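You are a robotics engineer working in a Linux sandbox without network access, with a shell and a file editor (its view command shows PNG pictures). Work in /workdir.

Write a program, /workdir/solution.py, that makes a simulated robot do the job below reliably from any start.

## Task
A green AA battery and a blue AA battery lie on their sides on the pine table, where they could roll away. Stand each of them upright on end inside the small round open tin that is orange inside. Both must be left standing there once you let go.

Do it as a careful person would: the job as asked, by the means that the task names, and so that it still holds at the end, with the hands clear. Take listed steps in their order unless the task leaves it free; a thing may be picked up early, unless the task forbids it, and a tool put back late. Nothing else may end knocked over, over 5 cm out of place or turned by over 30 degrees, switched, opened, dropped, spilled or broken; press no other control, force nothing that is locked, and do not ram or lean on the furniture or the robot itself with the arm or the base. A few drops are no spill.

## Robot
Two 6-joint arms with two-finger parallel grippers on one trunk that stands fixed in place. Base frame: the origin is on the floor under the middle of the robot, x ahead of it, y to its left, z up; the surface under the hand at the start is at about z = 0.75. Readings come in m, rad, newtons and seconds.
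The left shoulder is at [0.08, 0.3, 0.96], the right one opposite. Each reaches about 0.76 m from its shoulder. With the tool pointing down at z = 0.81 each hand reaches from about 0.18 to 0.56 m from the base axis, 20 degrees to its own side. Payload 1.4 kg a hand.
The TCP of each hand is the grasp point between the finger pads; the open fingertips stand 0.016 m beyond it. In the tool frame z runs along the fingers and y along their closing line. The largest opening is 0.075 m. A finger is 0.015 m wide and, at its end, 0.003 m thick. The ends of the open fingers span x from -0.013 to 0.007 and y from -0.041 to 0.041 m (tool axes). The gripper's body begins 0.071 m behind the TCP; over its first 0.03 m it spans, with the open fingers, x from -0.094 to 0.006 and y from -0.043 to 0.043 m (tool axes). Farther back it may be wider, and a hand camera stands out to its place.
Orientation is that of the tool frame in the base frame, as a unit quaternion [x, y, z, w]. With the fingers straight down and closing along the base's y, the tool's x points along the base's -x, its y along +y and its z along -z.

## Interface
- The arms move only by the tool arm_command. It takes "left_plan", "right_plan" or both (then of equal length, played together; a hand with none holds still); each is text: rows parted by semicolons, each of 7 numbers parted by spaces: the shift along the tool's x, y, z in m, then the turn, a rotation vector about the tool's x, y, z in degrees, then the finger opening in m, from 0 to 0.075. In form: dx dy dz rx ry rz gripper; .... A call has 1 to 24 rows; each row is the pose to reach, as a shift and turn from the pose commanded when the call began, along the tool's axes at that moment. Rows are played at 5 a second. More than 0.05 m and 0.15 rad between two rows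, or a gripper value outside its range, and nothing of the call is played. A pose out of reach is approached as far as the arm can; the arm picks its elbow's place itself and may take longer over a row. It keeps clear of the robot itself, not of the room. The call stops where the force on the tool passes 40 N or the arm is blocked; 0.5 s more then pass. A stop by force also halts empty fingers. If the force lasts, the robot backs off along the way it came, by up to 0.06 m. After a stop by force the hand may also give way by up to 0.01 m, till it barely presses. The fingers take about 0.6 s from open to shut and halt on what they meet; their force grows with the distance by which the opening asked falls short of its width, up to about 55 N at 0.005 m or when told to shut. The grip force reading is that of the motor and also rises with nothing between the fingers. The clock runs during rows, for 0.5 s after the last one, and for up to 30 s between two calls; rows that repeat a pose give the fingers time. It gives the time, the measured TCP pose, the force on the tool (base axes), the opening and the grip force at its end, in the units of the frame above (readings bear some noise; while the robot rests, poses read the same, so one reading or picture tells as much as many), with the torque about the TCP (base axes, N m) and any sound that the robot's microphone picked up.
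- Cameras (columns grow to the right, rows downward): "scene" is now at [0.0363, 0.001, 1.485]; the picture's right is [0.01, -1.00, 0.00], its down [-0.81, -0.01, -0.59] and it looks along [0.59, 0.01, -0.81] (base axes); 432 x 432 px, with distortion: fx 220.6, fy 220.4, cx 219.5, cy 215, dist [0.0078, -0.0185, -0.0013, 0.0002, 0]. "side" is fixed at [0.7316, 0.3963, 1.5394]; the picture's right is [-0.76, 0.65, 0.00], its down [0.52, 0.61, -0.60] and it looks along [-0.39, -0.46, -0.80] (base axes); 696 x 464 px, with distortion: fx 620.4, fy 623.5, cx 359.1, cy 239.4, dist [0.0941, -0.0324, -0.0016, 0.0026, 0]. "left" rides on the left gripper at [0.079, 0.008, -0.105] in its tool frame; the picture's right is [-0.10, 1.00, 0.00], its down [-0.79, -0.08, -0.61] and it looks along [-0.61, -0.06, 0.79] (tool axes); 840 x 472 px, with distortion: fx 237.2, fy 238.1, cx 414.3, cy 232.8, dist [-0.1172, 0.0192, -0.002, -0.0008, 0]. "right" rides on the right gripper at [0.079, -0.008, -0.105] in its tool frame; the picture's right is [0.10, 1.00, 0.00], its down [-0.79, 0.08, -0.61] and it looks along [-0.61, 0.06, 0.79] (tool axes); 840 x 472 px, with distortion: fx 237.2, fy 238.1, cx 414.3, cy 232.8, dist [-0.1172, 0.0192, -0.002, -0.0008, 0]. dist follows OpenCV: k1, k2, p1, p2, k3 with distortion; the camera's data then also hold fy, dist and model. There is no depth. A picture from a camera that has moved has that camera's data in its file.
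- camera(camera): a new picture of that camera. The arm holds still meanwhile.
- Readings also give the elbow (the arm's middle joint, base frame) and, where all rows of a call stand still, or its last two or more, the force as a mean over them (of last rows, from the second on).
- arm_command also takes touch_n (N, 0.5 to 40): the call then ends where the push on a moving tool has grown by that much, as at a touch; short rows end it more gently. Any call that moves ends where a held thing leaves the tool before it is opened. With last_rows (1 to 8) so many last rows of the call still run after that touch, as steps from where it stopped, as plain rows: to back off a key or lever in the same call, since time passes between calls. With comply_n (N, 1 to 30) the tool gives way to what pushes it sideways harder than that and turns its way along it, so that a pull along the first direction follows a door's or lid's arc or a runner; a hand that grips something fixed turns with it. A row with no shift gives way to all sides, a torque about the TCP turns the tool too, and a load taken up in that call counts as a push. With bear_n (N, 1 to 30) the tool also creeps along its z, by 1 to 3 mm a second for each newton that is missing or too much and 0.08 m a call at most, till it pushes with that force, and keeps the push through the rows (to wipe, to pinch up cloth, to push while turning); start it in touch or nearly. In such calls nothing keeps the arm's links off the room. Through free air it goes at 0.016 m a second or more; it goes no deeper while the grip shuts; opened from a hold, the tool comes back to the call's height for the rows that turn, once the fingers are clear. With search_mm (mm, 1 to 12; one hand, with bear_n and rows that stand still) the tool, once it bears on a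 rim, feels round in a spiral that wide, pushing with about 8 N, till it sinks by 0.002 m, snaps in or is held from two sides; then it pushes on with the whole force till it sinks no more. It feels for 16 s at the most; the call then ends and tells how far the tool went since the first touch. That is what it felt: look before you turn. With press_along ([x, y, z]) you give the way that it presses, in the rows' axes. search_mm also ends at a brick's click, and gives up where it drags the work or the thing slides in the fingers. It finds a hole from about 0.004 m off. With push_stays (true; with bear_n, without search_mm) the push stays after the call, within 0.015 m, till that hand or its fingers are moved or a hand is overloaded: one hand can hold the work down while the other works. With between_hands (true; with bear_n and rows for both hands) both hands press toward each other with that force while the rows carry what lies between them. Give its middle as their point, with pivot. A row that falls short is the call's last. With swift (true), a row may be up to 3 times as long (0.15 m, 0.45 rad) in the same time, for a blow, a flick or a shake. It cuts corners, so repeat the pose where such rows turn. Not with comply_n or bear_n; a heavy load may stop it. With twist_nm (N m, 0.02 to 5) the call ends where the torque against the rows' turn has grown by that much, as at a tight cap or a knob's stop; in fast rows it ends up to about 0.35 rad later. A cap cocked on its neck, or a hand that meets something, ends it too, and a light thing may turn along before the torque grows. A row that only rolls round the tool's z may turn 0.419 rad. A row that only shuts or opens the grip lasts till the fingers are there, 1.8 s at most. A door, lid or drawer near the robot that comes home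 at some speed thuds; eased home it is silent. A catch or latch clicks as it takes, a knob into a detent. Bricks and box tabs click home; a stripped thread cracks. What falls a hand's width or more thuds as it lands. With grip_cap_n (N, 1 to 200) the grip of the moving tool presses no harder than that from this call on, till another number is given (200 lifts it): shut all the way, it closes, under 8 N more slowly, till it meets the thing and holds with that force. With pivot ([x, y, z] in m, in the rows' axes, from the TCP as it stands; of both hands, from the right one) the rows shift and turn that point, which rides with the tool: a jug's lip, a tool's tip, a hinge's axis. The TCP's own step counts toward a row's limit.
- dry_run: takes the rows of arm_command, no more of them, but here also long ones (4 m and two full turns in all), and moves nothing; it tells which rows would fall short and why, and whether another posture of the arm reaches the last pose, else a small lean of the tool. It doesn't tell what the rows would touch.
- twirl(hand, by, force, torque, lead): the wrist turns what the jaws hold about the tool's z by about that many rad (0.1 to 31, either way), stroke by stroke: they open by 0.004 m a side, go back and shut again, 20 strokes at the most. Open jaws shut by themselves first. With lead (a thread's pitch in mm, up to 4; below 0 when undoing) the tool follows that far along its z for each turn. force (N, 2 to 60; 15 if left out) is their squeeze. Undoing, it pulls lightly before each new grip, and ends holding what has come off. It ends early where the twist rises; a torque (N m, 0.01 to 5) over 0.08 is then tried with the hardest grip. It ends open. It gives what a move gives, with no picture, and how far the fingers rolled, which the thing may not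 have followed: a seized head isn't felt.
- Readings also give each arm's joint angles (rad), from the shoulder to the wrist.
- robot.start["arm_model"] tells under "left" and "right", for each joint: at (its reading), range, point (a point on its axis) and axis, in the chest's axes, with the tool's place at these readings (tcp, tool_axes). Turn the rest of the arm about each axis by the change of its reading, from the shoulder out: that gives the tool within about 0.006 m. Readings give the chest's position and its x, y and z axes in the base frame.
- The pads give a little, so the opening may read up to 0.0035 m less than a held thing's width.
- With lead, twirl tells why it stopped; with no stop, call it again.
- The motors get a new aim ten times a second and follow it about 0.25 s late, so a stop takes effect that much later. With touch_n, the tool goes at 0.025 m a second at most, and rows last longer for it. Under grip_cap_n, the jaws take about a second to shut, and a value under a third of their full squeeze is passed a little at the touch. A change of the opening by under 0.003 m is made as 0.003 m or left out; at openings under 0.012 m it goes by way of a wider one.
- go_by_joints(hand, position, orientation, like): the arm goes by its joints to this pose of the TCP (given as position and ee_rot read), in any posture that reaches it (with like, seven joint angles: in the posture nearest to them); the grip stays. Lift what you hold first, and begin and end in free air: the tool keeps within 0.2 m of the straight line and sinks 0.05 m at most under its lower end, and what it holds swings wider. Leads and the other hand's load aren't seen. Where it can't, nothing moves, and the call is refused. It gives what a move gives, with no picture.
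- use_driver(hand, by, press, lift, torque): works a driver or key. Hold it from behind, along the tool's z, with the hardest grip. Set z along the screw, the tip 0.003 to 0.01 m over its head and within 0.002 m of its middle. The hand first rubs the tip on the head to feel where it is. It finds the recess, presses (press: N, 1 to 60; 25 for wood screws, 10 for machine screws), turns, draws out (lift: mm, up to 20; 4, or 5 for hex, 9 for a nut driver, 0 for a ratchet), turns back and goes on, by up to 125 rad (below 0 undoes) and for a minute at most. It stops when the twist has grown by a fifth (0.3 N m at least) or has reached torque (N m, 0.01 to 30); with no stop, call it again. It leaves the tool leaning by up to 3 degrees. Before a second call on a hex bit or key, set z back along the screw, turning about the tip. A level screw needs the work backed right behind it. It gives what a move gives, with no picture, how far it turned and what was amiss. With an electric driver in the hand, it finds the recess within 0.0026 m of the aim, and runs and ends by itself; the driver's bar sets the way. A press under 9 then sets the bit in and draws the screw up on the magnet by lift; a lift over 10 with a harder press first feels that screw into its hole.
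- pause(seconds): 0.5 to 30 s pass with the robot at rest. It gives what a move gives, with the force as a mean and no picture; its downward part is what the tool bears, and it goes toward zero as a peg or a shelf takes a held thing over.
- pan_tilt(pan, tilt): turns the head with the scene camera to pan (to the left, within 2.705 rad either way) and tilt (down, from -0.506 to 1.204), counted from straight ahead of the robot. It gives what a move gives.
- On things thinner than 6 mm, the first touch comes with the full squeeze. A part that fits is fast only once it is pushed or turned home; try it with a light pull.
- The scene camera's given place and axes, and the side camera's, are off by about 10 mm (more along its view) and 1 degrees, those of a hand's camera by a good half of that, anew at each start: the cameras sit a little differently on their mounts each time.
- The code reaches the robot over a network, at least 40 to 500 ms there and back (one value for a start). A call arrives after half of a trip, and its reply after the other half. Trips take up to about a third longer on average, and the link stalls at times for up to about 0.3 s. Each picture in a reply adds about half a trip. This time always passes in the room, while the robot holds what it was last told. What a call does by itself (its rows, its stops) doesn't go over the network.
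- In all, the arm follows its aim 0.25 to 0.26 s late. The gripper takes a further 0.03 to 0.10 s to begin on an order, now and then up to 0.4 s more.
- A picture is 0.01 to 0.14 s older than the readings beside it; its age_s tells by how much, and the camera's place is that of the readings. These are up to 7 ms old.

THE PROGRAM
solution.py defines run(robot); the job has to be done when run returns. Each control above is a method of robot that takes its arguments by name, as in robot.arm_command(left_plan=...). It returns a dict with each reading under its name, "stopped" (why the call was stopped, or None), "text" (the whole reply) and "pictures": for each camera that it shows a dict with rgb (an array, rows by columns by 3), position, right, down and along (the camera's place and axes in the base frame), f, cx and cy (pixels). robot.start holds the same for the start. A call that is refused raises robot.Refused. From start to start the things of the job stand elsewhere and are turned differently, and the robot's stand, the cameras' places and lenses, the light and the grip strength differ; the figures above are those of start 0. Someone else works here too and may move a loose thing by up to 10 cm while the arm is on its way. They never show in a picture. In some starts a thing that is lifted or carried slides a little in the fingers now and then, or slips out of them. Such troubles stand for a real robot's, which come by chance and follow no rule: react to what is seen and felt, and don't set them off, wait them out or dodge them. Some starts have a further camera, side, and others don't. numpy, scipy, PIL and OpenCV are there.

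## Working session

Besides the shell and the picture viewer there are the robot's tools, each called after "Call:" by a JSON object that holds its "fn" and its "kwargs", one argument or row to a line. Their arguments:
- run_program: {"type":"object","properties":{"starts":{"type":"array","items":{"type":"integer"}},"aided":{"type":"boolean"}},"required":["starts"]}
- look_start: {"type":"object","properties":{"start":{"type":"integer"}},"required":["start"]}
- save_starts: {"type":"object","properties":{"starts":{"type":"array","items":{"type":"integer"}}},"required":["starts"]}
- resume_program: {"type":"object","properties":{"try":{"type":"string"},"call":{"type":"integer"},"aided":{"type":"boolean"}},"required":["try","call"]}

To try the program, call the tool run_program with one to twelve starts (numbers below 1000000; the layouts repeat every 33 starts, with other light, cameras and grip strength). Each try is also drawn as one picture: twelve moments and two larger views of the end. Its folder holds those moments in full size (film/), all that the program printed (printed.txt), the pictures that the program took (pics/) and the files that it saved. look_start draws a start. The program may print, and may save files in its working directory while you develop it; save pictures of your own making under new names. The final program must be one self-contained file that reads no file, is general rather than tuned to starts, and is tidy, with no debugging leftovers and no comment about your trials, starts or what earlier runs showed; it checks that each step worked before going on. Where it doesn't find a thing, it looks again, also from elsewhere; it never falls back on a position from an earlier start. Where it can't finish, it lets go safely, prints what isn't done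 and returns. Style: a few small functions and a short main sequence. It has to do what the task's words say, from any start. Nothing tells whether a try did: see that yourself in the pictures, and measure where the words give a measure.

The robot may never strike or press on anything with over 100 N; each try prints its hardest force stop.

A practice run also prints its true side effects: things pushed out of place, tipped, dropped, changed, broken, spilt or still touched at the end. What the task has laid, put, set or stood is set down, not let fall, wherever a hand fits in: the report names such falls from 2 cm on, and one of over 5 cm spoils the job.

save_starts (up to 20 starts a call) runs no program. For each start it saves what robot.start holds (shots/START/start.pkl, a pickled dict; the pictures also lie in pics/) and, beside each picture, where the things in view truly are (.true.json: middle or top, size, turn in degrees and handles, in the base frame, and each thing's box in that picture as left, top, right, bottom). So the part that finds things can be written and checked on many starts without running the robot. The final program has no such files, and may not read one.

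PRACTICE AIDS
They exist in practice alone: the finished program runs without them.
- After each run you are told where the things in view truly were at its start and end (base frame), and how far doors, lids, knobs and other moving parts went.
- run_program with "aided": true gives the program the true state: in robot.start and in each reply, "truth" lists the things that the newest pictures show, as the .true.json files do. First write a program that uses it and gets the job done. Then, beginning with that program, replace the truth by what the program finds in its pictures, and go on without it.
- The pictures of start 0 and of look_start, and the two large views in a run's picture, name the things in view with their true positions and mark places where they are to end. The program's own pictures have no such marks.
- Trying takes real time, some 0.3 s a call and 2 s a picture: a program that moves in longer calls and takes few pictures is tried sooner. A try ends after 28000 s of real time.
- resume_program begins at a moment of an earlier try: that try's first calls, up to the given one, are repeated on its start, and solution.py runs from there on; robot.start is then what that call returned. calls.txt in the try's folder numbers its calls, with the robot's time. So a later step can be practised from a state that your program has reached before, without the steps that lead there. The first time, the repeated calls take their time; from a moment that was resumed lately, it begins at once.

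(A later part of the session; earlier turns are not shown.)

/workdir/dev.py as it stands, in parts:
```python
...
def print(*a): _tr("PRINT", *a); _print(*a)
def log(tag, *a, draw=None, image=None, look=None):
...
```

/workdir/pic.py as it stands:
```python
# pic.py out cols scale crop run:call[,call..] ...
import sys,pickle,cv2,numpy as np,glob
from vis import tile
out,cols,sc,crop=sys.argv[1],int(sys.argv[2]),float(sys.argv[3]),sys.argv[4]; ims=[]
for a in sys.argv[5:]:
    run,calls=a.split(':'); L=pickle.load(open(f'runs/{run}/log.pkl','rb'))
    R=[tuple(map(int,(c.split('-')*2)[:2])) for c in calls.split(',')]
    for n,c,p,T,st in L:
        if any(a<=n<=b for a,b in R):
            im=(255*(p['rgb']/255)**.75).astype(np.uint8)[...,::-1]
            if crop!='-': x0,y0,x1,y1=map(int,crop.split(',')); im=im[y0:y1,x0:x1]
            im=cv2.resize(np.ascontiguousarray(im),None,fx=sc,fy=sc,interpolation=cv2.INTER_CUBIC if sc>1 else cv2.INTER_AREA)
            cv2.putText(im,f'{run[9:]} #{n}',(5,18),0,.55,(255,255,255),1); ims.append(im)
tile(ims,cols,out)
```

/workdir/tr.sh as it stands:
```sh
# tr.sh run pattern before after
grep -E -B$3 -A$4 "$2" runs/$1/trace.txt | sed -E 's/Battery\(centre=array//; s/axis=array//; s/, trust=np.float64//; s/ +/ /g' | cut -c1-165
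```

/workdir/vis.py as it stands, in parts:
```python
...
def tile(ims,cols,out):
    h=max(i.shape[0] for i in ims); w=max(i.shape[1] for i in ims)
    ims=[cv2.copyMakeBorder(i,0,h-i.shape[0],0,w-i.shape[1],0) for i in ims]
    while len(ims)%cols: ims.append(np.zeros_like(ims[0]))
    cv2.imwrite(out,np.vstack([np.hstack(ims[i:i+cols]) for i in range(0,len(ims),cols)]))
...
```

Call:
{"fn": "run_program", "kwargs": {
  "starts": [100,101,102,103,104,105,106,107,108,109,110,111],
  "aided": true
}}

```text
start 100: the program ran to its end; ended at 112 s after 116 calls; force stops 0; side effects: none; picture: runs/020_start100/film.png
truly, at the start (base frame, m): rechargeable aa battery middle [0.456, 0.312, 0.757], turned -45.0 degrees; round pick tin middle [0.52, 0.073, 0.84], turned 0.0 degrees; rechargeable aa battery middle [0.515, -0.135, 0.757], turned -97.0 degrees; lid middle [0.54, 0.073, 0.82], turned 0.0 degrees; eraser middle [0.65, 0.293, 0.756], turned 0.0 degrees; tin of toffees middle [0.54, 0.073, 0.788], turned 0.0 degrees; pick tin lid middle [0.7, -0.107, 0.753], turned 0.0 degrees
truly, at the end (base frame, m): rechargeable aa battery middle [0.538, 0.075, 0.858], turned 119.0 degrees; round pick tin middle [0.52, 0.073, 0.84], turned 0.0 degrees; rechargeable aa battery middle [0.508, 0.073, 0.858], turned -149.0 degrees
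The green battery stands in the tin.
The blue battery stands in the tin.

start 101: the program ran to its end; ended at 103 s after 113 calls; force stops 0; side effects: none; picture: runs/020_start101/film.png
truly, at the start (base frame, m): rechargeable aa battery middle [0.359, 0.169, 0.757], turned -112.0 degrees; round pick tin middle [0.52, -0.099, 0.84], turned 0.0 degrees; rechargeable aa battery middle [0.309, -0.358, 0.757], turned -29.0 degrees; lid middle [0.54, -0.099, 0.82], turned 0.0 degrees; tin of toffees middle [0.54, -0.099, 0.788], turned 0.0 degrees; pick tin lid middle [0.7, -0.279, 0.753], turned 0.0 degrees; eraser middle [0.65, 0.121, 0.756], turned 0.0 degrees
truly, at the end (base frame, m): rechargeable aa battery middle [0.539, -0.104, 0.858], turned -35.0 degrees; round pick tin middle [0.52, -0.099, 0.84], turned 0.0 degrees; rechargeable aa battery middle [0.506, -0.095, 0.858], turned -156.0 degrees
Setback: the green battery is not where it was
The green battery stands in the tin.
The blue battery stands in the tin.

start 102: the program ran to its end; ended at 234 s after 276 calls; force stops 0; side effects: none; picture: runs/020_start102/film.png
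truly, at the start (base frame, m): rechargeable aa battery middle [0.455, 0.209, 0.757], turned 3.0 degrees; round pick tin middle [0.541, -0.02, 0.84], turned 0.0 degrees; rechargeable aa battery middle [0.537, -0.246, 0.757], turned -153.0 degrees; eraser middle [0.671, 0.2, 0.756], turned 0.0 degrees; lid middle [0.561, -0.02, 0.82], turned 0.0 degrees; tin of toffees middle [0.561, -0.02, 0.788], turned 0.0 degrees; pick tin lid middle [0.721, -0.2, 0.753], turned 0.0 degrees
truly, at the end (base frame, m): rechargeable aa battery middle [0.557, -0.019, 0.858], turned -173.0 degrees; round pick tin middle [0.541, -0.02, 0.84], turned 0.0 degrees; rechargeable aa battery middle [0.532, -0.015, 0.858], turned -139.0 degrees
Setback: the green battery is not where it was
Setback: the blue battery could not be lined up with the tin
Setback: stopped in row 4 (right hand): the held thing left the tool; the commanded pose is now the measured one
The green battery stands in the tin.
The blue battery stands in the tin.

start 103: the program ran to its end; ended at 127 s after 121 calls; force stops 0; side effects: none; picture: runs/020_start103/film.png
truly, at the start (base frame, m): rechargeable aa battery middle [0.389, -0.06, 0.757], turned 131.0 degrees; round pick tin middle [0.47, -0.213, 0.84], turned 0.0 degrees; rechargeable aa battery middle [0.274, -0.319, 0.757], turned 91.0 degrees; lid middle [0.49, -0.213, 0.82], turned 0.0 degrees; tin of toffees middle [0.49, -0.213, 0.788], turned 0.0 degrees; pick tin lid middle [0.65, -0.393, 0.753], turned 0.0 degrees; eraser middle [0.6, 0.007, 0.756], turned 0.0 degrees
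truly, at the end (base frame, m): rechargeable aa battery middle [0.491, -0.217, 0.858], turned 144.0 degrees; round pick tin middle [0.47, -0.213, 0.84], turned 0.0 degrees; rechargeable aa battery middle [0.461, -0.205, 0.858], turned 163.0 degrees
The green battery stands in the tin.
The blue battery stands in the tin.

start 104: the program ran to its end; ended at 168 s after 191 calls; force stops 0; side effects: none; picture: runs/020_start104/film.png
truly, at the start (base frame, m): rechargeable aa battery middle [0.406, 0.129, 0.757], turned 79.0 degrees; round pick tin middle [0.52, -0.15, 0.84], turned 0.0 degrees; rechargeable aa battery middle [0.366, -0.446, 0.757], turned 88.0 degrees; lid middle [0.54, -0.15, 0.82], turned 0.0 degrees; tin of toffees middle [0.54, -0.15, 0.788], turned 0.0 degrees; pick tin lid middle [0.7, -0.33, 0.753], turned 0.0 degrees; eraser middle [0.65, 0.07, 0.756], turned 0.0 degrees
truly, at the end (base frame, m): rechargeable aa battery middle [0.54, -0.158, 0.858], turned -20.0 degrees; round pick tin middle [0.52, -0.15, 0.84], turned 0.0 degrees; rechargeable aa battery middle [0.508, -0.144, 0.858], turned -134.0 degrees
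Setback: the green battery is not where it was
Setback: the tin is out of reach as the green battery is held
The green battery stands in the tin.
The blue battery stands in the tin.

start 105: the program ran to its end; ended at 127 s after 130 calls; force stops 0; side effects: none; picture: runs/020_start105/film.png
truly, at the start (base frame, m): rechargeable aa battery middle [0.381, -0.001, 0.757], turned 49.0 degrees; round pick tin middle [0.52, -0.155, 0.84], turned 0.0 degrees; rechargeable aa battery middle [0.555, -0.299, 0.757], turned -129.0 degrees; lid middle [0.54, -0.155, 0.82], turned 0.0 degrees; tin of toffees middle [0.54, -0.155, 0.788], turned 0.0 degrees; pick tin lid middle [0.7, -0.335, 0.753], turned 0.0 degrees; eraser middle [0.65, 0.065, 0.756], turned 0.0 degrees
truly, at the end (base frame, m): rechargeable aa battery middle [0.537, -0.161, 0.858], turned 99.0 degrees; round pick tin middle [0.52, -0.155, 0.84], turned 0.0 degrees; rechargeable aa battery middle [0.509, -0.148, 0.858], turned -174.0 degrees
The green battery stands in the tin.
The blue battery stands in the tin.

start 106: the program ran to its end; ended at 187 s after 181 calls; force stops 0; side effects: none; picture: runs/020_start106/film.png
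truly, at the start (base frame, m): rechargeable aa battery middle [0.547, 0.336, 0.757], turned 88.0 degrees; round pick tin middle [0.57, 0.122, 0.84], turned 0.0 degrees; rechargeable aa battery middle [0.407, -0.186, 0.757], turned 27.0 degrees; pick tin lid middle [0.75, -0.058, 0.753], turned 0.0 degrees
truly, at the end (base frame, m): rechargeable aa battery middle [0.586, 0.125, 0.858], turned 94.0 degrees; round pick tin middle [0.57, 0.122, 0.84], turned 0.0 degrees; rechargeable aa battery middle [0.555, 0.119, 0.858], turned 160.0 degrees
Setback: the green battery is not where it was
The green battery stands in the tin.
The blue battery stands in the tin.

start 107: the program ran to its end; ended at 159 s after 133 calls; force stops 0; side effects: none; picture: runs/020_start107/film.png
truly, at the start (base frame, m): rechargeable aa battery middle [0.574, 0.313, 0.757], turned -156.0 degrees; round pick tin middle [0.52, 0.126, 0.84], turned 0.0 degrees; rechargeable aa battery middle [0.473, -0.067, 0.757], turned -158.0 degrees; pick tin lid middle [0.7, -0.054, 0.753], turned 0.0 degrees
truly, at the end (base frame, m): rechargeable aa battery middle [0.534, 0.128, 0.858], turned 47.0 degrees; round pick tin middle [0.52, 0.126, 0.84], turned 0.0 degrees; rechargeable aa battery middle [0.51, 0.118, 0.858], turned 168.0 degrees
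The green battery stands in the tin.
The blue battery stands in the tin.

start 108: the program ran to its end; ended at 295 s after 288 calls; force stops 0; side effects: none; picture: runs/020_start108/film.png
truly, at the start (base frame, m): rechargeable aa battery middle [0.343, 0.314, 0.757], turned -13.0 degrees; round pick tin middle [0.52, 0.163, 0.84], turned 0.0 degrees; rechargeable aa battery middle [0.557, -0.026, 0.757], turned -95.0 degrees; lid middle [0.54, 0.163, 0.82], turned 0.0 degrees; tin of toffees middle [0.54, 0.163, 0.788], turned 0.0 degrees; eraser middle [0.65, 0.383, 0.756], turned 0.0 degrees; pick tin lid middle [0.7, -0.017, 0.753], turned 0.0 degrees
truly, at the end (base frame, m): rechargeable aa battery middle [0.542, 0.166, 0.858], turned -52.0 degrees; round pick tin middle [0.52, 0.163, 0.84], turned 0.0 degrees; rechargeable aa battery middle [0.509, 0.16, 0.858], turned 42.0 degrees
Setback: stopped in row 4 (left hand): the held thing left the tool; the commanded pose is now the measured one
Setback: the tin is out of reach as the blue battery is held
Setback: stopped (right hand): the held thing left the tool; the commanded pose is now the measured one
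The green battery stands in the tin.
The blue battery stands in the tin.

start 109: the program ran to its end; ended at 178 s after 152 calls; force stops 0; side effects: none; picture: runs/020_start109/film.png
truly, at the start (base frame, m): rechargeable aa battery middle [0.513, 0.299, 0.757], turned 175.0 degrees; round pick tin middle [0.52, 0.061, 0.84], turned 0.0 degrees; rechargeable aa battery middle [0.308, -0.149, 0.757], turned 36.0 degrees; lid middle [0.54, 0.061, 0.82], turned 0.0 degrees; eraser middle [0.65, 0.281, 0.756], turned 0.0 degrees; tin of toffees middle [0.54, 0.061, 0.788], turned 0.0 degrees; pick tin lid middle [0.7, -0.119, 0.753], turned 0.0 degrees
truly, at the end (base frame, m): rechargeable aa battery middle [0.539, 0.061, 0.858], turned -68.0 degrees; round pick tin middle [0.52, 0.061, 0.84], turned 0.0 degrees; rechargeable aa battery middle [0.508, 0.058, 0.858], turned -140.0 degrees
Setback: the green battery is not where it was
The green battery stands in the tin.
The blue battery stands in the tin.

start 110: the program ran to its end; ended at 258 s after 269 calls; force stops 0; side effects: none; picture: runs/020_start110/film.png
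truly, at the start (base frame, m): rechargeable aa battery middle [0.591, 0.172, 0.757], turned 113.0 degrees; round pick tin middle [0.552, -0.02, 0.84], turned 0.0 degrees; rechargeable aa battery middle [0.525, -0.197, 0.757], turned -142.0 degrees; eraser middle [0.682, 0.2, 0.756], turned 0.0 degrees; lid middle [0.572, -0.02, 0.82], turned 0.0 degrees; tin of toffees middle [0.572, -0.02, 0.788], turned 0.0 degrees; pick tin lid middle [0.732, -0.2, 0.753], turned 0.0 degrees
truly, at the end (base frame, m): rechargeable aa battery middle [0.573, 0.121, 0.757], turned 87.0 degrees; round pick tin middle [0.552, -0.02, 0.84], turned 0.0 degrees; rechargeable aa battery middle [0.568, -0.02, 0.858], turned -127.0 degrees
Setback: the green battery is not where it was
Setback: the green battery is not seen in the fingers
Setback: the green battery is not where it was
Setback: the green battery is not where it was
Setback: the green battery is not where it was
Setback: the green battery is not where it was
Setback: the green battery is not where it was
Setback: the green battery is not where it was
Not done: the green battery is not seen standing in the tin.
The blue battery stands in the tin.

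start 111: the program ran to its end; ended at 157 s after 171 calls; force stops 0; side effects: none; picture: runs/020_start111/film.png
truly, at the start (base frame, m): rechargeable aa battery middle [0.342, 0.175, 0.757], turned 157.0 degrees; round pick tin middle [0.462, 0.08, 0.84], turned 45.0 degrees; rechargeable aa battery middle [0.596, -0.156, 0.757], turned -128.0 degrees; eraser middle [0.398, 0.327, 0.756], turned 45.0 degrees; lid middle [0.476, 0.094, 0.82], turned 45.0 degrees; tin of toffees middle [0.476, 0.094, 0.788], turned 45.0 degrees; pick tin lid middle [0.716, 0.08, 0.753], turned 45.0 degrees
truly, at the end (base frame, m): rechargeable aa battery middle [0.482, 0.08, 0.858], turned 100.0 degrees; round pick tin middle [0.462, 0.08, 0.84], turned 45.0 degrees; rechargeable aa battery middle [0.447, 0.086, 0.858], turned -173.0 degrees; eraser middle [0.398, 0.327, 0.756], turned 45.0 degrees
The green battery stands in the tin.
The blue battery stands in the tin.
```

```bash
cd /workdir && F='s/Battery\(centre=array//; s/axis=array//; s/np.float(32|64)//g; s/ +/ /g'; grep -E "^(battery|plan|seen|PRINT|swing|over)|pic " runs/020_start110/trace.txt | sed -E "$F; s/\] \[\[0.525.*//" | sed -n 1,62p | cut -c1-150
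```

```text
 #10 pic scene [[0.591, 0.172, 0.757] y113.0 t0
battery green ([0.5975, 0.1628, 0.7571]), ([-0.2473, 0.969 , 0. ]), trust=(0.17006701), score=(0.6269699))
plan left (25, 0, 0, 0.008) None
 #15 pic left [[0.591, 0.172, 0.757] y113.0 t0
seen ([0.5793, 0.176 , 0.7487]), ([-0.3707, 0.9287, 0. ]), trust=(0.22612679), score=(0.93414354)) 0.0203
 #17 pic left [[0.622, 0.101, 0.757] y113.0 t3
seen ([0.604 , 0.1442, 0.749 ]), ([ 0.4052, -0.9142, 0. ]), trust=(0.07360247), score=(0.39235786)) 0.0304
PRINT Setback: the green battery is not where it was
 #23 pic scene [[0.622, 0.101, 0.757] y113.0 t3
battery green ([0.6298, 0.0953, 0.7571]), ([-0.3811, 0.9245, 0. ]), trust=(0.15580857), score=(0.6470479))
plan left (-38, 10, 180, 0.013) ([0.54 , 0.12 , 0.7571]), ([0.0973, 0.9953, 0. ]), trust=0.0, score=0.0)
 #27 pic left [[0.622, 0.101, 0.757] y113.0 t3
seen ([0.6143, 0.1217, 0.7528]), ([-0.4215, 0.9068, 0. ]), trust=(0.51449007), score=(1.1802386)) 0.7568
 #29 pic left [[0.622, 0.101, 0.757] y113.0 t3
seen ([0.62 , 0.1119, 0.7425]), ([-0.4083, 0.9129, 0. ]), trust=(0.95869017), score=(0.94176936)) 0.884
 #31 pic left [[0.622, 0.101, 0.757] y113.0 t3
seen ([0.6241, 0.0991, 0.7373]), ([-0.3989, 0.917 , 0. ]), trust=(1.4122021), score=(1.0109544)) 0.8814
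 #38 pic left [[0.622, 0.101, 0.757] y113.0 t3
seen ([0.6307, 0.091 , 0.7398]), ([-0.2915, 0.9566, 0. ]), trust=(1.6117678), score=(0.45565045)) 0.9422
 #49 pic left [[0.622, 0.101, 0.757] y113.0 t3
seen ([0.627 , 0.0963, 0.7393]), ([-0.3955, 0.9185, 0. ]), trust=(1.5760059), score=(0.39237577)) 0.9458
plan left (25, 0, 0, 0.008) None
 #71 pic left [[0.542, 0.117, 0.757] y85.0 t0
seen ([0.538 , 0.1214, 0.7512]), ([0.0942, 0.9955, 0. ]), trust=(0.27842712), score=(1.4762964)) 0.02
 #73 pic left [[0.542, 0.117, 0.757] y85.0 t0
seen ([0.5393, 0.1209, 0.7482]), ([0.0987, 0.9951, 0. ]), trust=(0.567716), score=(1.5140399)) 0.0153
 #75 pic left [[0.542, 0.117, 0.757] y85.0 t0
seen ([0.5419, 0.1169, 0.7472]), ([0.1027, 0.9947, 0. ]), trust=(0.858534), score=(1.4783494)) 0.0031
 #83 pic left [[0.542, 0.117, 0.757] y85.0 t0
seen ([0.546 , 0.115 , 0.7465]), ([0.11 , 0.9939, 0. ]), trust=(1.1938739), score=(1.4901927)) -0.031
 #94 pic left [[0.542, 0.117, 0.757] y85.0 t0
seen ([0.5455, 0.1151, 0.7467]), ([0.1013, 0.9949, 0. ]), trust=(1.4742076), score=(1.435375)) -0.0397
 #101 pic left [[0.536, -0.014, 0.966] y146.0 t159
swing -36.5185
PRINT Setback: the green battery is not seen in the fingers
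 #122 pic scene [[0.573, 0.121, 0.757] y87.0 t114
battery green ([0.579 , 0.111 , 0.7571]), ([0.14 , 0.9902, 0. ]), trust=(0.2016027), score=(0.9850776))
plan left (25, -8, 0, 0.008) None
 #126 pic left [[0.573, 0.121, 0.757] y87.0 t114
seen ([0.5452, 0.1264, 0.7512]), ([0.0502, 0.9987, 0. ]), trust=(0.44197023), score=(1.0418488)) 0.0383
 #128 pic left [[0.573, 0.121, 0.757] y87.0 t114
seen ([0.5783, 0.123 , 0.7465]), ([0.0693, 0.9976, 0. ]), trust=(0.7789875), score=(1.5901685)) 0.0456
PRINT Setback: the green battery is not where it was
 #134 pic scene [[0.573, 0.121, 0.757] y87.0 t114
battery green ([0.5802, 0.1123, 0.7571]), ([0.1257, 0.9921, 0. ]), trust=(0.15927774), score=(0.99328196))
plan left (25, -8, 0, 0.008) None
 #138 pic left [[0.573, 0.121, 0.757] y87.0 t114
seen ([0.5466, 0.1258, 0.7514]), ([0.0667, 0.9978, 0. ]), trust=(0.43040496), score=(1.0682743)) 0.04
 #140 pic left [[0.573, 0.121, 0.757] y87.0 t114
seen ([0.5738, 0.1234, 0.7443]), ([0.0574, 0.9984, 0. ]), trust=(0.7747999), score=(1.6027484)) 0.0489
PRINT Setback: the green battery is not where it was
 #146 pic scene [[0.573, 0.121, 0.757] y87.0 t114
battery green ([0.58 , 0.1141, 0.7571]), ([0.1023, 0.9947, 0. ]), trust=(0.15354651), score=(0.9280291))
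plan left (25, -8, 0, 0.008) None
 #150 pic left [[0.573, 0.121, 0.757] y87.0 t114
seen ([0.5482, 0.1281, 0.7471]), ([0.051 , 0.9987, 0. ]), trust=(0.48051322), score=(1.146939)) 0.043
 #152 pic left [[0.573, 0.121, 0.757] y87.0 t114
seen ([0.5736, 0.1226, 0.7421]), ([0.0666, 0.9978, 0. ]), trust=(0.80444014), score=(1.5924397)) 0.052
PRINT Setback: the green battery is not where it was
 #158 pic scene [[0.573, 0.121, 0.757] y87.0 t114
battery green ([0.5797, 0.1112, 0.7571]), ([0.0909, 0.9959, 0. ]), trust=(0.14748943), score=(0.976038))
plan left (25, -8, 0, 0.008) None
```

```bash
cd /workdir && python3 pic.py v/a.png 2 1.3 200,0,640,330 020_start110:101,126,128,49; sed -n '/#94 pic/,/#122 pic/p' runs/020_start110/trace.txt | sed -E 's/ +/ /g' | cut -c1-140 | head -34
```

```text
 #94 pic left [[0.542, 0.117, 0.757] y85.0 t0] [[0.525, -0.197, 0.757] y-142.0 t0]
seen Battery(centre=array([0.5455, 0.1151, 0.7467]), axis=array([0.1013, 0.9949, 0. ]), trust=np.float32(1.4742076), score=np.float32(1.4353
 #95 l t86.9 [0.5474 0.131 0.7567] lag [ 1.2 -1. 18.8] [-1.7 -0.2 0. ] F[0.6, 1.0, 3.8] w0.0129 
 #96 l t88.3 [0.5429 0.1317 0.7924] lag [-4.5 0.7 -9.3] [-0.5 0.9 -0.1] F[0.2, 0.7, -2.8] w0.0129 
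travel left 0.05
 #97 l t89.3 [0.5436 0.1326 0.9349] lag [1. 0.3 1.7] [ 0.1 -0.9 -0.4] F[-8.5, 0.3, -1.7] w0.0129 
 #98 l t90.7 [0.5395 0.0597 0.9826] lag [1.5 0.5 1.1] [-0.2 -0.4 0.6] F[6.6, -2.3, 1.9] w0.0129 
 #99 l t92.0 [0.5123 0.0123 0.9637] lag [ -3.6 2.4 -15.3] [ 0.7 2.2 -0. ] F[2.2, -1.5, -1.8] w0.0129 
 #100 l t93.0 [0.5166 0.0084 0.9484] lag [ 0.7 -1.4 9.4] [-0.6 -0.2 -0.1] F[0.0, 0.4, 3.4] w0.0129 
 #101 pic left [[0.536, -0.014, 0.966] y146.0 t159] [[0.525, -0.197, 0.757] y-142.0 t0]
swing -36.5185
tin [-0.0027 0.0163 -0.0297 0.0689 0.0688 0.0049 -0. ] 0.625 0.42
travel left 0.05
 #102 l t94.5 [0.5148 0.0106 0.9753] lag [ -2.1 1.6 -13.5] [0.9 1.5 0. ] F[-0.6, -0.3, -2.8] w0.0129 
 #103 l t95.8 [0.5369 0.0637 0.9798] lag [0.1 1.7 3.5] [ 0.5 -0.5 0. ] F[-8.7, 2.6, -2.3] w0.0129 
 #104 l t97.1 [0.5396 0.1389 0.9091] lag [-2. 2.4 -5. ] [ 0.7 0.8 -0.2] F[13.2, -1.1, 0.8] w0.0129 
 #105 l t98.1 [0.5399 0.139 0.8157] lag [-1.7 2.5 1.5] [ 0.5 -0.2 0.2] F[-9.5, 0.5, 1.5] w0.0129 
 #106 l t99.1 [0.5433 0.1389 0.8003] lag [1.7 2.4 6.2] [ 0.4 -0.2 -0. ] F[-4.6, 0.7, 1.5] w0.0129 
 #107 l t100.0 [0.5484 0.1339 0.7983] lag [ 8.5 -0.2 21.3] [-1.4 -1.8 -0. ] F[-7.1, 1.2, 5.7] w0.0129 
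 #108 l t100.8 [0.549 0.1329 0.798 ] lag [ 9.1 -1.2 25. ] [-2. -1.9 -0.1] F[-3.7, 0.5, 5.7] w0.0129 
 #109 l t101.6 [0.55 0.1314 0.7976] lag [10.1 -2.7 28.6] [-2.6 -2.3 -0. ] F[0.2, 0.3, 6.0] w0.0129 
 #110 l t102.4 [0.5502 0.1314 0.7969] lag [10.3 -2.7 31.9] [-3.1 -2.6 0.1] F[0.3, 2.2, 6.8] w0.0129 
 #111 l t103.3 [0.5512 0.131 0.7965] lag [11.3 -3.1 35.5] [-3.5 -2.6 0.2] F[-1.5, 0.8, 7.3] w0.0129 
 #112 l t104.1 [0.5526 0.1294 0.7955] lag [12.7 -4.7 38.5] [-4.3 -3. 0.2] F[-3.0, 1.4, 8.2] w0.0129 
 #113 l t104.9 [0.5539 0.1279 0.795 ] lag [14. -6.2 42. ] [-4.9 -3.2 0.1] F[-5.0, 1.2, 9.6] w0.0129 
 #114 l t106.2 [0.5431 0.1343 0.7623] lag [3.2 0.2 9.3] [-0.7 -0.9 -0.1] F[-0.4, 1.0, 2.9] w0.0199 
 #115 l t107.2 [0.5416 0.1349 0.7579] lag [1.7 0.8 4.9] [-0.6 -0.2 -0.1] F[-3.9, -0.6, 2.5] w0.0308 
 #116 l t108.8 [0.5371 0.1345 0.8025] lag [ -4.5 -0.4 -10.4] [-0.2 1.2 0.1] F[-0.7, 0.6, -3.0] w0.0308 
PRINT Setback: the green battery is not seen in the fingers
 #117 l t110.2 [0.5341 0.1354 0.8478] lag [-3. 0.9 -9.7] [-0. 1.1 0.2] F[-7.5, -0.3, -2.3] w0.0308 
 #118 l t111.2 [0.5352 0.1359 0.9891] lag [1.6 0.3 1.9] [ 0.5 -1.1 -0.3] F[5.6, -0.6, 1.7] w0.0308 
 #119 l t112.5 [0.4049 0.4318 1.0014] lag [ 4.9 0.9 -2.4] [ 0.3 -1.2 0.3] F[2.1, 1.4, -0.6] w0.0308 
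 #120 l t113.8 [0.1367 0.5074 0.9855] lag [ 1.4 0.5 -4.5] [-0.6 -0.1 0.3] F[1.1, 1.7, 0.0] w0.0308 
 #122 pic scene [[0.573, 0.121, 0.757] y87.0 t114] [[0.525, -0.197, 0.757] y-142.0 t0]
```

View /workdir/v/a.png

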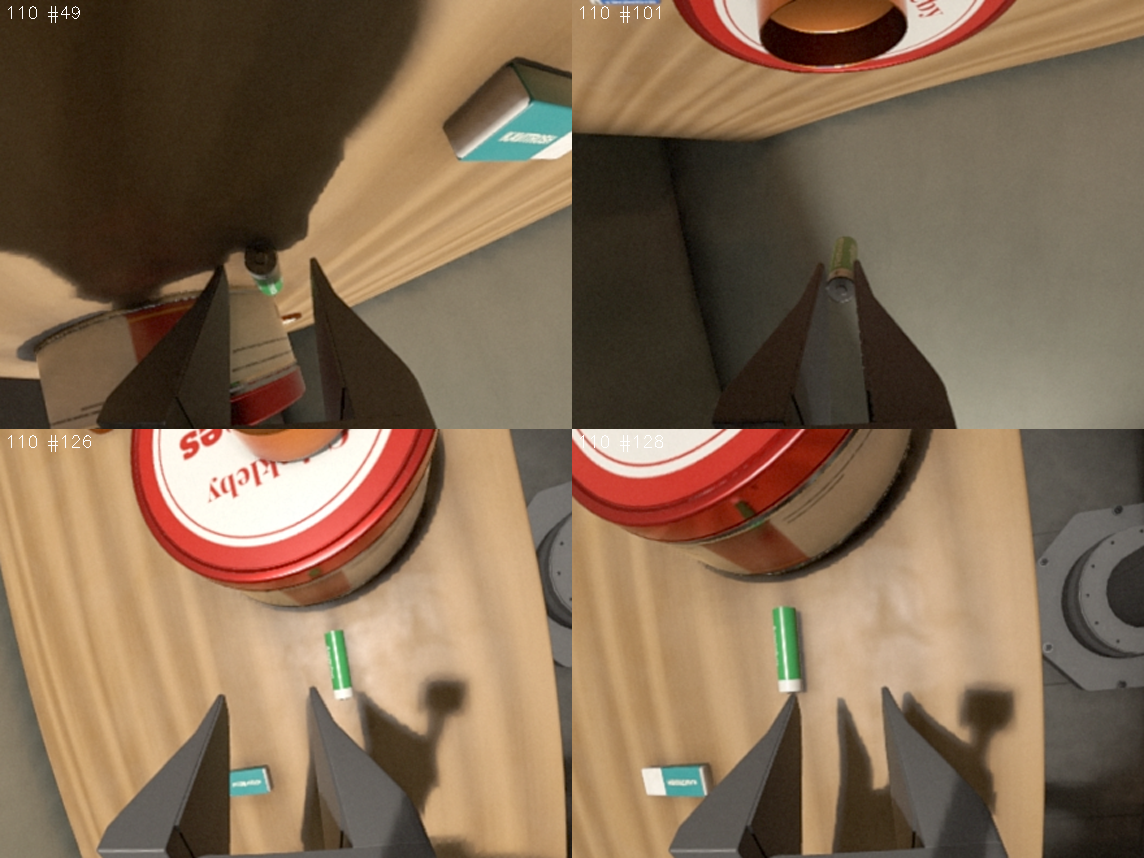

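```bash
cd /workdir && F='s/Battery\(centre=array//; s/axis=array//; s/np.float(32|64)//g; s/ +/ /g'; grep -B3 "#126 pic" runs/020_start110/trace.txt | cut -c1-100; for s in 102 104 108; do echo == $s; grep -E "^(plan|PRINT Set|swing|over|tin )|pic scene" runs/020_start$s/trace.txt | sed -E "$F" | cut -c1-130 | awk '/^swing/{sw=$2;next} /^tin/{t=$(NF-1)"/"$NF;next} /^over/{print "  sw",sw,"tin",t,$0;next} {print}' | cut -c1-130; done
```

```text
travel left 0.028
  #124 l t117.5 [0.4267 0.457  0.9435] lag [0.  3.1 4.6] [ 0.7 -0.5 -0.4] F[2.2, 2.5, 3.0] w0.0378 
  #125 l t118.8 [0.5755 0.1344 0.8348] lag [-4.6 -6.3 -1.8] [ 0.2  0.9 -1.2] F[-1.7, -1.5, 0.2] w0.0
  #126 pic left [[0.573, 0.121, 0.757] y87.0 t114] [[0.525, -0.197, 0.757] y-142.0 t0]
== 102
 #10 pic scene [[0.455, 0.209, 0.757] y3.0 t0] [[0.537, -0.246, 0.757] y-153.0 t0]
plan left (0, 0, 0, 0) ([0.45 , 0.15 , 0.7571]), ([0.7779, 0.6284, 0. ]), trust=0.0, score=0.0)
PRINT Setback: the green battery is not where it was
 #22 pic scene [[0.409, 0.136, 0.757] y-28.0 t10] [[0.537, -0.246, 0.757] y-153.0 t0]
plan left (0, 0, 0, 0) ([0.39 , 0.24 , 0.7571]), ([ 0.7622, -0.6473, 0. ]), trust=0.0, score=0.0)
plan left (25, 0, 0, 0.008) None
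  sw 4.6265 tin 0.9107/0.61 over [-1.2997 1.1423 0.0829] 0.0813 [ 0.043 -0.0431 -0.0027] 0.94160736 [ 0.0338 -0.0005 0.0276]
  sw 6.9842 tin 0.7857/0.77 over [-1.2604 -1.2838 0.0785] 0.0296 [ 0.023 -0.0079 -0.0016] 0.9883803 [ 0.0347 -0.0001 0.0271]
  sw 2.596 tin 0.7857/0.73 over [ 1.127 2.2007 -0.0679] 0.0334 [ 0.0094 0.0042 -0.0006] 0.9927069 [0.034 0.0002 0.0283]
  sw 6.5003 tin 0.7679/0.73 over [-0.2519 -1.3102 0.0136] 0.0336 [-0.0005 -0.0039 0. ] 1.0127095 [ 0.035 -0.0003 0.0269]
 #107 pic scene [[0.557, -0.019, 0.858] y-139.0 t90] [[0.537, -0.246, 0.757] y-153.0 t0]
plan right (-15, 0, 180, 0) ([ 0.48 , -0.21 , 0.7571]), ([-0.0511, -0.9987, 0. ]), trust=0.0, score=0.0)
plan right (25, 0, 0, 0.008) None
  sw 4.4752 tin 0.75/0.77 over [-1.2002 -7.0794 0.2092] 0.0626 [0.042 0.0229 0.0023] 1.0201902 [ 0.0321 -0.0004 0.0265]
  sw 3.2478 tin 0.8036/0.75 over [0.4083 0.127 0.0265] 0.0315 [0.0119 0.0112 0.0004] 1.1767342 [ 0.0313 -0.0004 0.0276]
  sw 5.0897 tin 0.8036/0.75 over [-0.0335 0.0086 -0.003 ] 0.0583 [0.0238 0.0179 0.0009] 0.98211634 [ 0.0312 -0.0003 0.0283]
  sw 3.7256 tin 0.3929/0.44 over [ 2.4034 4.9321 -0.07 ] 0.0441 [ 0.0393 0.0251 -0.0007] 1.0681167 [ 0.0315 -0.0006 0.0279]
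  sw 1.8924 tin 0.7321/0.72 over [-3.3036 -2.9298 -0.1149] 0.0344 [-0.0137 -0.0173 -0.0002] 1.0933361 [ 0.031 -0.0004 0.0281]
  sw 3.9846 tin 0.4643/0.38 over [3.8141 0.8877 0.0389] 0.0269 [0.0248 0.0173 0.0002] 1.2979555 [ 0.0311 -0.0006 0.0278]
PRINT Setback: the blue battery could not be lined up with the tin
 #200 pic scene [[0.557, -0.019, 0.858] y-139.0 t90] [[0.483, -0.215, 0.757] y-98.0 t65]
plan right (25, 0, 0, 0.008) None
PRINT Setback: stopped in row 4 (right hand): the held thing left the tool; the commanded pose is now the measured one
 #226 pic scene [[0.557, -0.019, 0.858] y-139.0 t90] [[0.485, -0.215, 0.757] y-91.0 t28]
plan right (25, 0, 0, 0.008) None
  sw -11.6278 tin 0.75/0.76 over [-6.725 3.0458 -0.6394] 0.058 [0.0387 0.0231 0.0019] 1.0913165 [ 0.0299 -0.0005 0.036 ]
  sw -9.5116 tin 0.6964/0.74 over [ 1.0239 -1.2964 0.1232] 0.0383 [0.0094 0.0094 0.0002] 1.0828161 [ 0.0298 -0.0017 0.0349]
  sw -9.7414 tin 0.3929/0.4 over [ 2.9954 4.0934 -0.0749] 0.036 [ 0.0248 0.0128 -0.0006] 1.1273037 [ 0.0294 -0.0007 0.0343]
  sw -9.0897 tin 0.6607/0.74 over [-2.0753 -4.6108 0.0196] 0.0317 [-0.013 -0.0126 -0.0005] 1.1496406 [ 0.0299 -0.0005 0.0342]
  sw -10.9965 tin 0.3929/0.43 over [-0.5257 3.8737 -0.079 ] 0.0389 [0.0181 0.0158 0.0001] 1.1375012 [ 0.0296 -0.0008 0.0347]
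  sw -11.215 tin 0.5893/0.76 over [-0.6129 -1.9817 0.0295] 0.0373 [-0.0046 0.0014 -0.0004] 1.064851 [ 0.0293 -0.0006 0.0352]
== 104
 #10 pic scene [[0.406, 0.129, 0.757] y79.0 t0] [[0.366, -0.446, 0.757] y88.0 t0]
plan left (25, 0, 0, 0.008) None
PRINT Setback: the green battery is not where it was
 #22 pic scene [[0.302, 0.107, 0.757] y82.0 t157] [[0.366, -0.446, 0.757] y88.0 t0]
plan left (25, 0, 0, 0.008) None
  sw -24.1992 tin 0.7857/0.75 over [12.0266 12.8058 -0.1225] 0.0491 [ 0.0372 -0.0432 0.0032] 0.8389492 [0.0237 0.0001 0.0435]
PRINT Setback: the tin is out of reach as the green battery is held
 #74 pic scene [[0.296, 0.094, 0.757] y88.0 t149] [[0.366, -0.446, 0.757] y88.0 t0]
plan left (25, 0, 0, 0.008) None
  sw 2.9442 tin 0.7857/0.76 over [-3.3762 -3.4383 0.0264] 0.0551 [ 0.0418 -0.0495 0.0036] 0.96206903 [ 0.0335 -0.0003 0.0276]
  sw 3.065 tin 0.8036/0.67 over [-0.8455 -0.2789 -0.0173] 0.038 [ 0.0102 -0.0115 0.0009] 0.93636453 [0.033 0.0001 0.0279]
  sw 3.2647 tin 0.7857/0.62 over [-0.3928 -0.1327 -0.0073] 0.0321 [ 0.002 -0.0027 0.0002] 0.9365404 [ 0.0331 -0.0002 0.028 ]
 #134 pic scene [[0.54, -0.158, 0.858] y-23.0 t90] [[0.366, -0.446, 0.757] y88.0 t0]
plan right (25, 0, 0, 0.008) None
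  sw 1.0723 tin 0.75/0.77 over [-1.165 0.6955 0.0051] 0.074 [ 0.0652 0.0243 -0.0028] 1.1463485 [ 0.033 -0.0003 0.0295]
  sw -0.8586 tin 0.7679/0.76 over [-0.9017 -0.107 0.0289] 0.0314 [ 0.0198 0.0091 -0.0009] 1.2487358 [ 0.0323 -0.0001 0.0299]
  sw 0.0678 tin 0.7321/0.73 over [-0.2414 0.1994 -0.0015] 0.0355 [ 0.0024 0.0027 -0.0002] 1.1063854 [0.0331 0.0003 0.0301]
 #182 pic scene [[0.54, -0.158, 0.858] y-20.0 t90] [[0.508, -0.144, 0.858] y-134.0 t90]
== 108
 #10 pic scene [[0.343, 0.314, 0.757] y-13.0 t0] [[0.557, -0.026, 0.757] y-95.0 t0]
plan left (25, 0, 0, 0.008) None
PRINT Setback: stopped in row 4 (left hand): the held thing left the tool; the commanded pose is now the measured one
 #37 pic scene [[0.36, 0.339, 0.757] y-13.0 t143] [[0.557, -0.026, 0.757] y-95.0 t0]
plan left (25, 0, 0, 0.008) None
  sw -24.4126 tin 0.8393/0.76 over [ 2.1885 18.5429 -0.5667] 0.0553 [ 0.0472 -0.0404 0.0027] 0.98132104 [0.0241 0.0008 0.0434]
  sw -24.717 tin 0.7321/0.96 over [ 0.3053 0.7771 -0.0211] 0.043 [ 0.0197 -0.0044 0.0007] 0.94542617 [0.0231 0.0001 0.0438]
  sw -22.8477 tin 0.75/0.95 over [-0.5036 -1.7073 0.0489] 0.0344 [0.0048 0. 0.0001] 0.9857185 [0.0247 0.0001 0.0431]
 #84 pic scene [[0.542, 0.165, 0.858] y-34.0 t90] [[0.557, -0.026, 0.757] y-95.0 t0]
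plan right (-38, -10, 180, 0) ([ 0.51 , -0.03 , 0.7571]), ([ 0.2746, -0.9616, 0. ]), trust=0.0, score=0.0)
plan right (25, 0, 0, 0.008) None
  sw -23.0135 tin 0.625/0.52 over [-15.0068 14.8538 0.3338] 0.0669 [ 0.0358 0.0121 -0.0011] 0.79854894 [ 0.0309 -0. 0.0448]
  sw -25.0172 tin 0.6607/0.84 over [-1.0887 2.0128 0.0401] 0.0272 [ 0.0079 0.006 -0.0003] 1.0247097 [0.0291 0.0005 0.0458]
PRINT Setback: the tin is out of reach as the blue battery is held
 #165 pic scene [[0.542, 0.165, 0.858] y-34.0 t90] [[0.511, -0.017, 0.757] y-74.0 t0]
plan right (25, 8, 0, 0.008) None
PRINT Setback: stopped (right hand): the held thing left the tool; the commanded pose is now the measured one
 #192 pic scene [[0.542, 0.165, 0.858] y-34.0 t90] [[0.467, 0.09, 0.757] y140.0 t176]
plan left (30, 0, 90, 0) ([0.45 , 0.03 , 0.7571]), ([-0.8213, 0.5705, 0. ]), trust=0.0, score=0.0)
plan right (25, 0, 0, 0.008) None
  sw 6.9987 tin 0.5714/0.49 over [ 1.7912 -0.3648 -0.0452] 0.0788 [ 0.0334 0.009 -0.0011] 1.2975726 [0.036 0.0006 0.0266]
  sw 5.0025 tin 0.7679/0.74 over [ 1.4434 0.0678 -0.0495] 0.0264 [ 0.0119 0.0098 -0.0004] 1.4654863 [0.0318 0.0005 0.0267]
  sw 7.0155 tin 0.7321/0.49 over [-0.8461 -0.2794 0.0319] 0.0335 [ 0.0007 0.0023 -0.0001] 1.2807829 [0.0329 0.0006 0.0261]
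```

```bash
cd /workdir && cat > t_age.py <<'EOF'
import pickle,sys,numpy as np
from scipy.spatial.transform import Rotation as R
np.set_printoptions(precision=3,suppress=True)
L=pickle.load(open(f'runs/{sys.argv[1]}/log.pkl','rb'))
for n,c,p,T,st in L:
    if c!='scene' and int(sys.argv[2])<=n<=int(sys.argv[3]):
        pos,ax,w,mo=st[c]; A=np.column_stack([p[k] for k in ('right','down','along')])
        print(n,p.get('age_s'),(np.array(p['position'])-pos)@ax,R.from_matrix(ax.T@A).as_rotvec(degrees=True),pos,R.from_matrix(ax).as_euler('xyz',degrees=True))
EOF
python3 t_age.py 020_start110 70 153; sed -n 120,130p runs/020_start110/calls.txt | cut -c1-200; ls runs/020_start110/pics | sed -n 30,40p
```

```text
71 0.039 [ 0.079  0.007 -0.104] [-28.623 -31.314  91.714] [0.537 0.147 0.828] [179.183 -25.395 -95.964]
73 0.03 [ 0.079  0.007 -0.105] [-28.427 -31.316  91.784] [0.54  0.147 0.816] [-179.289  -25.087  -95.808]
75 0.034 [ 0.078  0.007 -0.104] [-28.382 -31.384  91.762] [0.54  0.144 0.789] [-179.827  -25.015  -95.27 ]
83 0.042 [ 0.079  0.007 -0.105] [-28.498 -31.308  91.777] [0.543 0.135 0.758] [179.22  -25.408 -95.395]
94 0.037 [ 0.079  0.007 -0.105] [-28.429 -31.387  91.754] [0.55  0.131 0.758] [-179.55   -25.591  -96.005]
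101 0.027 [ 0.08   0.008 -0.104] [-28.251 -31.289  91.753] [0.517 0.008 0.948] [-179.054   65.111  148.247]
126 0.036 [ 0.073  0.005 -0.109] [-28.222 -31.604  91.003] [0.576 0.134 0.835] [-171.739  -24.862 -102.815]
128 0.03 [ 0.077  0.01  -0.103] [-28.956 -30.767  91.81 ] [0.544 0.157 0.804] [-171.272  -25.005  -95.602]
138 0.015 [ 0.072  0.005 -0.109] [-28.176 -31.646  90.931] [0.577 0.135 0.835] [-171.444  -24.952 -102.225]
140 0.043 [ 0.078  0.01  -0.103] [-28.952 -30.741  91.713] [0.544 0.158 0.802] [-172.343  -24.905  -96.434]
150 0.045 [ 0.072  0.005 -0.109] [-28.548 -31.28   90.91 ] [0.576 0.138 0.838] [-171.546  -24.621 -100.837]
152 0.045 [ 0.078  0.01  -0.102] [-29.009 -30.785  91.733] [0.545 0.16  0.794] [-172.613  -25.05   -95.553]
120 113.8 s go_by_joints
121 115.0 s pan_tilt
122 115.1 s camera
123 116.3 s arm_command
124 117.5 s go_by_joints
125 118.8 s go_by_joints
126 118.9 s camera
127 120.3 s arm_command
128 120.4 s camera
129 122.0 s arm_command
130 123.1 s go_by_joints
085_left.png
087_left.json
087_left.png
096_left.json
096_left.png
109_left.json
109_left.png
117_left.json
117_left.png
142_scene.json
142_scene.png
```

```bash
cd /workdir && sed -n '/#107 pic scene/,/could not be lined/p' runs/020_start102/trace.txt | tail -62 | grep -vE "^swing|^mount" | sed -E 's/ +/ /g; s/\[\[0.557, -0.019, 0.858\] y-139.0 t90\]//' | cut -c1-130 | grep -A34 -m1 "t9[0-9]\]$" | head -44; ls runs/020_start102/d1[5-8]*tin*
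```

```text
 #162 pic right  [[0.482, -0.038, 0.919] y-21.0 t91]
tin [ 0.0008 -0.0117 0.0117 -0.0426 -0.0772 0.0041 0.0003] 0.75 0.77
over [-1.2002 -7.0794 0.2092] 0.0626 [0.042 0.0229 0.0023] 1.0201902 [ 0.0321 -0.0004 0.0265]
 #163 r t139.2 [ 0.5048 -0.0306 0.9128] lag [-4.1 -3.9 -4.4] [-0.4 1. -0.1] F[-3.6, -4.0, 1.0] w0.013 
 #164 pic right  [[0.515, -0.029, 0.889] y-117.0 t91]
tin [-0.0012 0.0006 -0.0006 -0.0462 -0.079 0.003 0.0001] 0.8036 0.75
over [0.4083 0.127 0.0265] 0.0315 [0.0119 0.0112 0.0004] 1.1767342 [ 0.0313 -0.0004 0.0276]
 #165 r t140.4 [ 0.5155 -0.0216 0.9182] lag [-2. -3.8 -0.8] [-0.1 -0. -0. ] F[-4.2, -3.1, -0.1] w0.013 
 #166 pic right  [[0.527, -0.02, 0.895] y-143.0 t92]
tin [ 0.0101 0.0083 -0.0064 -0.0147 -0.0515 0.0017 0.0017] 0.3393 0.51
 #167 r t141.6 [ 0.5096 -0.0254 0.9209] lag [ 2.3 -1.2 -6.5] [-0.4 0.6 -0. ] F[4.0, 1.7, -2.4] w0.013 
 #168 pic right  [[0.52, -0.023, 0.896] y-140.0 t91]
tin [ 0.006 0.0055 -0.0043 -0.0253 -0.0355 0.0022 0.0002] 0.3214 0.52
 #169 r t142.7 [ 0.4998 -0.0324 0.9317] lag [ 2.6 -1.8 -4.1] [-0.3 0.3 -0.1] F[5.5, 2.6, -1.5] w0.013 
 #170 pic right  [[0.51, -0.03, 0.907] y-141.0 t91]
tin [ 0.0076 0.0043 -0.0038 -0.0214 -0.0529 0.0027 0.0007] 0.2857 0.43
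 #171 r t144.0 [ 0.4896 -0.0379 0.9401] lag [ 2.6 -0.9 -4.1] [-0.2 0.2 -0. ] F[3.3, 1.3, -2.0] w0.013 
 #172 pic right  [[0.5, -0.036, 0.916] y-142.0 t92]
tin [-0.0004 -0.0014 0.0011 -0.0488 -0.0757 0.0045 0.0003] 0.8036 0.75
over [-0.0335 0.0086 -0.003 ] 0.0583 [0.0238 0.0179 0.0009] 0.98211634 [ 0.0312 -0.0003 0.0283]
 #173 r t145.3 [ 0.5033 -0.0289 0.9178] lag [-3.3 -4.5 -4.4] [-0.6 0.8 -0. ] F[-4.1, -3.0, 1.2] w0.013 
 #174 pic right  [[0.514, -0.027, 0.894] y-136.0 t91]
tin [ 0.0199 0.0195 -0.0125 -0.0089 0.0109 -0.0018 -0.0006] 0.3929 0.44
over [ 2.4034 4.9321 -0.07 ] 0.0441 [ 0.0393 0.0251 -0.0007] 1.0681167 [ 0.0315 -0.0006 0.0279]
 #175 r t146.7 [ 0.5322 -0.0063 0.9155] lag [-3.7 -0.6 -0. ] [-0.2 -0.5 0.1] F[-6.7, -3.5, 0.2] w0.013 
 #176 pic right  [[0.54, -0.002, 0.892] y-52.0 t92]
tin [-0.0176 -0.0226 0.0103 -0.0445 -0.0742 0.0036 0.0008] 0.7321 0.72
over [-3.3036 -2.9298 -0.1149] 0.0344 [-0.0137 -0.0173 -0.0002] 1.0933361 [ 0.031 -0.0004 0.0281]
 #177 r t148.1 [ 0.5153 -0.0257 0.902 ] lag [ -2.6 0.4 -12.7] [-0.8 1.6 0.1] F[3.2, 2.7, -4.6] w0.013 
 #178 pic right  [[0.523, -0.022, 0.877] y8.0 t89]
tin [ 0.017 0.0186 -0.007 -0.0047 -0.0113 -0.0022 0.0002] 0.4643 0.38
over [3.8141 0.8877 0.0389] 0.0269 [0.0248 0.0173 0.0002] 1.2979555 [ 0.0311 -0.0006 0.0278]
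 #179 r t149.5 [ 0.5345 -0.013 0.927 ] lag [-1.7 -0.1 3.7] [-0.3 -0.5 -0. ] F[-1.5, 0.4, 0.7] w0.013 
 #180 r t151.0 [ 0.533 -0.0131 0.9674] lag [ -1.5 -0.1 -14.6] [-1. 0.9 0.1] F[1.2, 0.4, -3.3] w0.013 
travel right 0.08
runs/020_start102/d162_tin.png
runs/020_start102/d164_tin.png
runs/020_start102/d166_tin.png
runs/020_start102/d168_tin.png
runs/020_start102/d170_tin.png
runs/020_start102/d172_tin.png
runs/020_start102/d174_tin.png
runs/020_start102/d176_tin.png
runs/020_start102/d178_tin.png
```

```bash
cd /workdir && cat > dpic.py <<'EOF'
import sys,cv2
from vis import tile
ims=[]
for f in sys.argv[2:]:
    im=cv2.imread(f); im=cv2.resize(im,None,fx=520/im.shape[1],fy=520/im.shape[1]); cv2.putText(im,f.split('/')[-1],(5,18),0,.55,(255,255,255),1)
    im=cv2.copyMakeBorder(im[:380],0,max(0,380-im.shape[0]),0,0,0); ims.append(im)
tile(ims,int(sys.argv[1]),'v/a.png')
EOF
python3 dpic.py 3 runs/020_start102/d1{64,66,68,74,76,78}_tin.png
```

```text
(no output)
```

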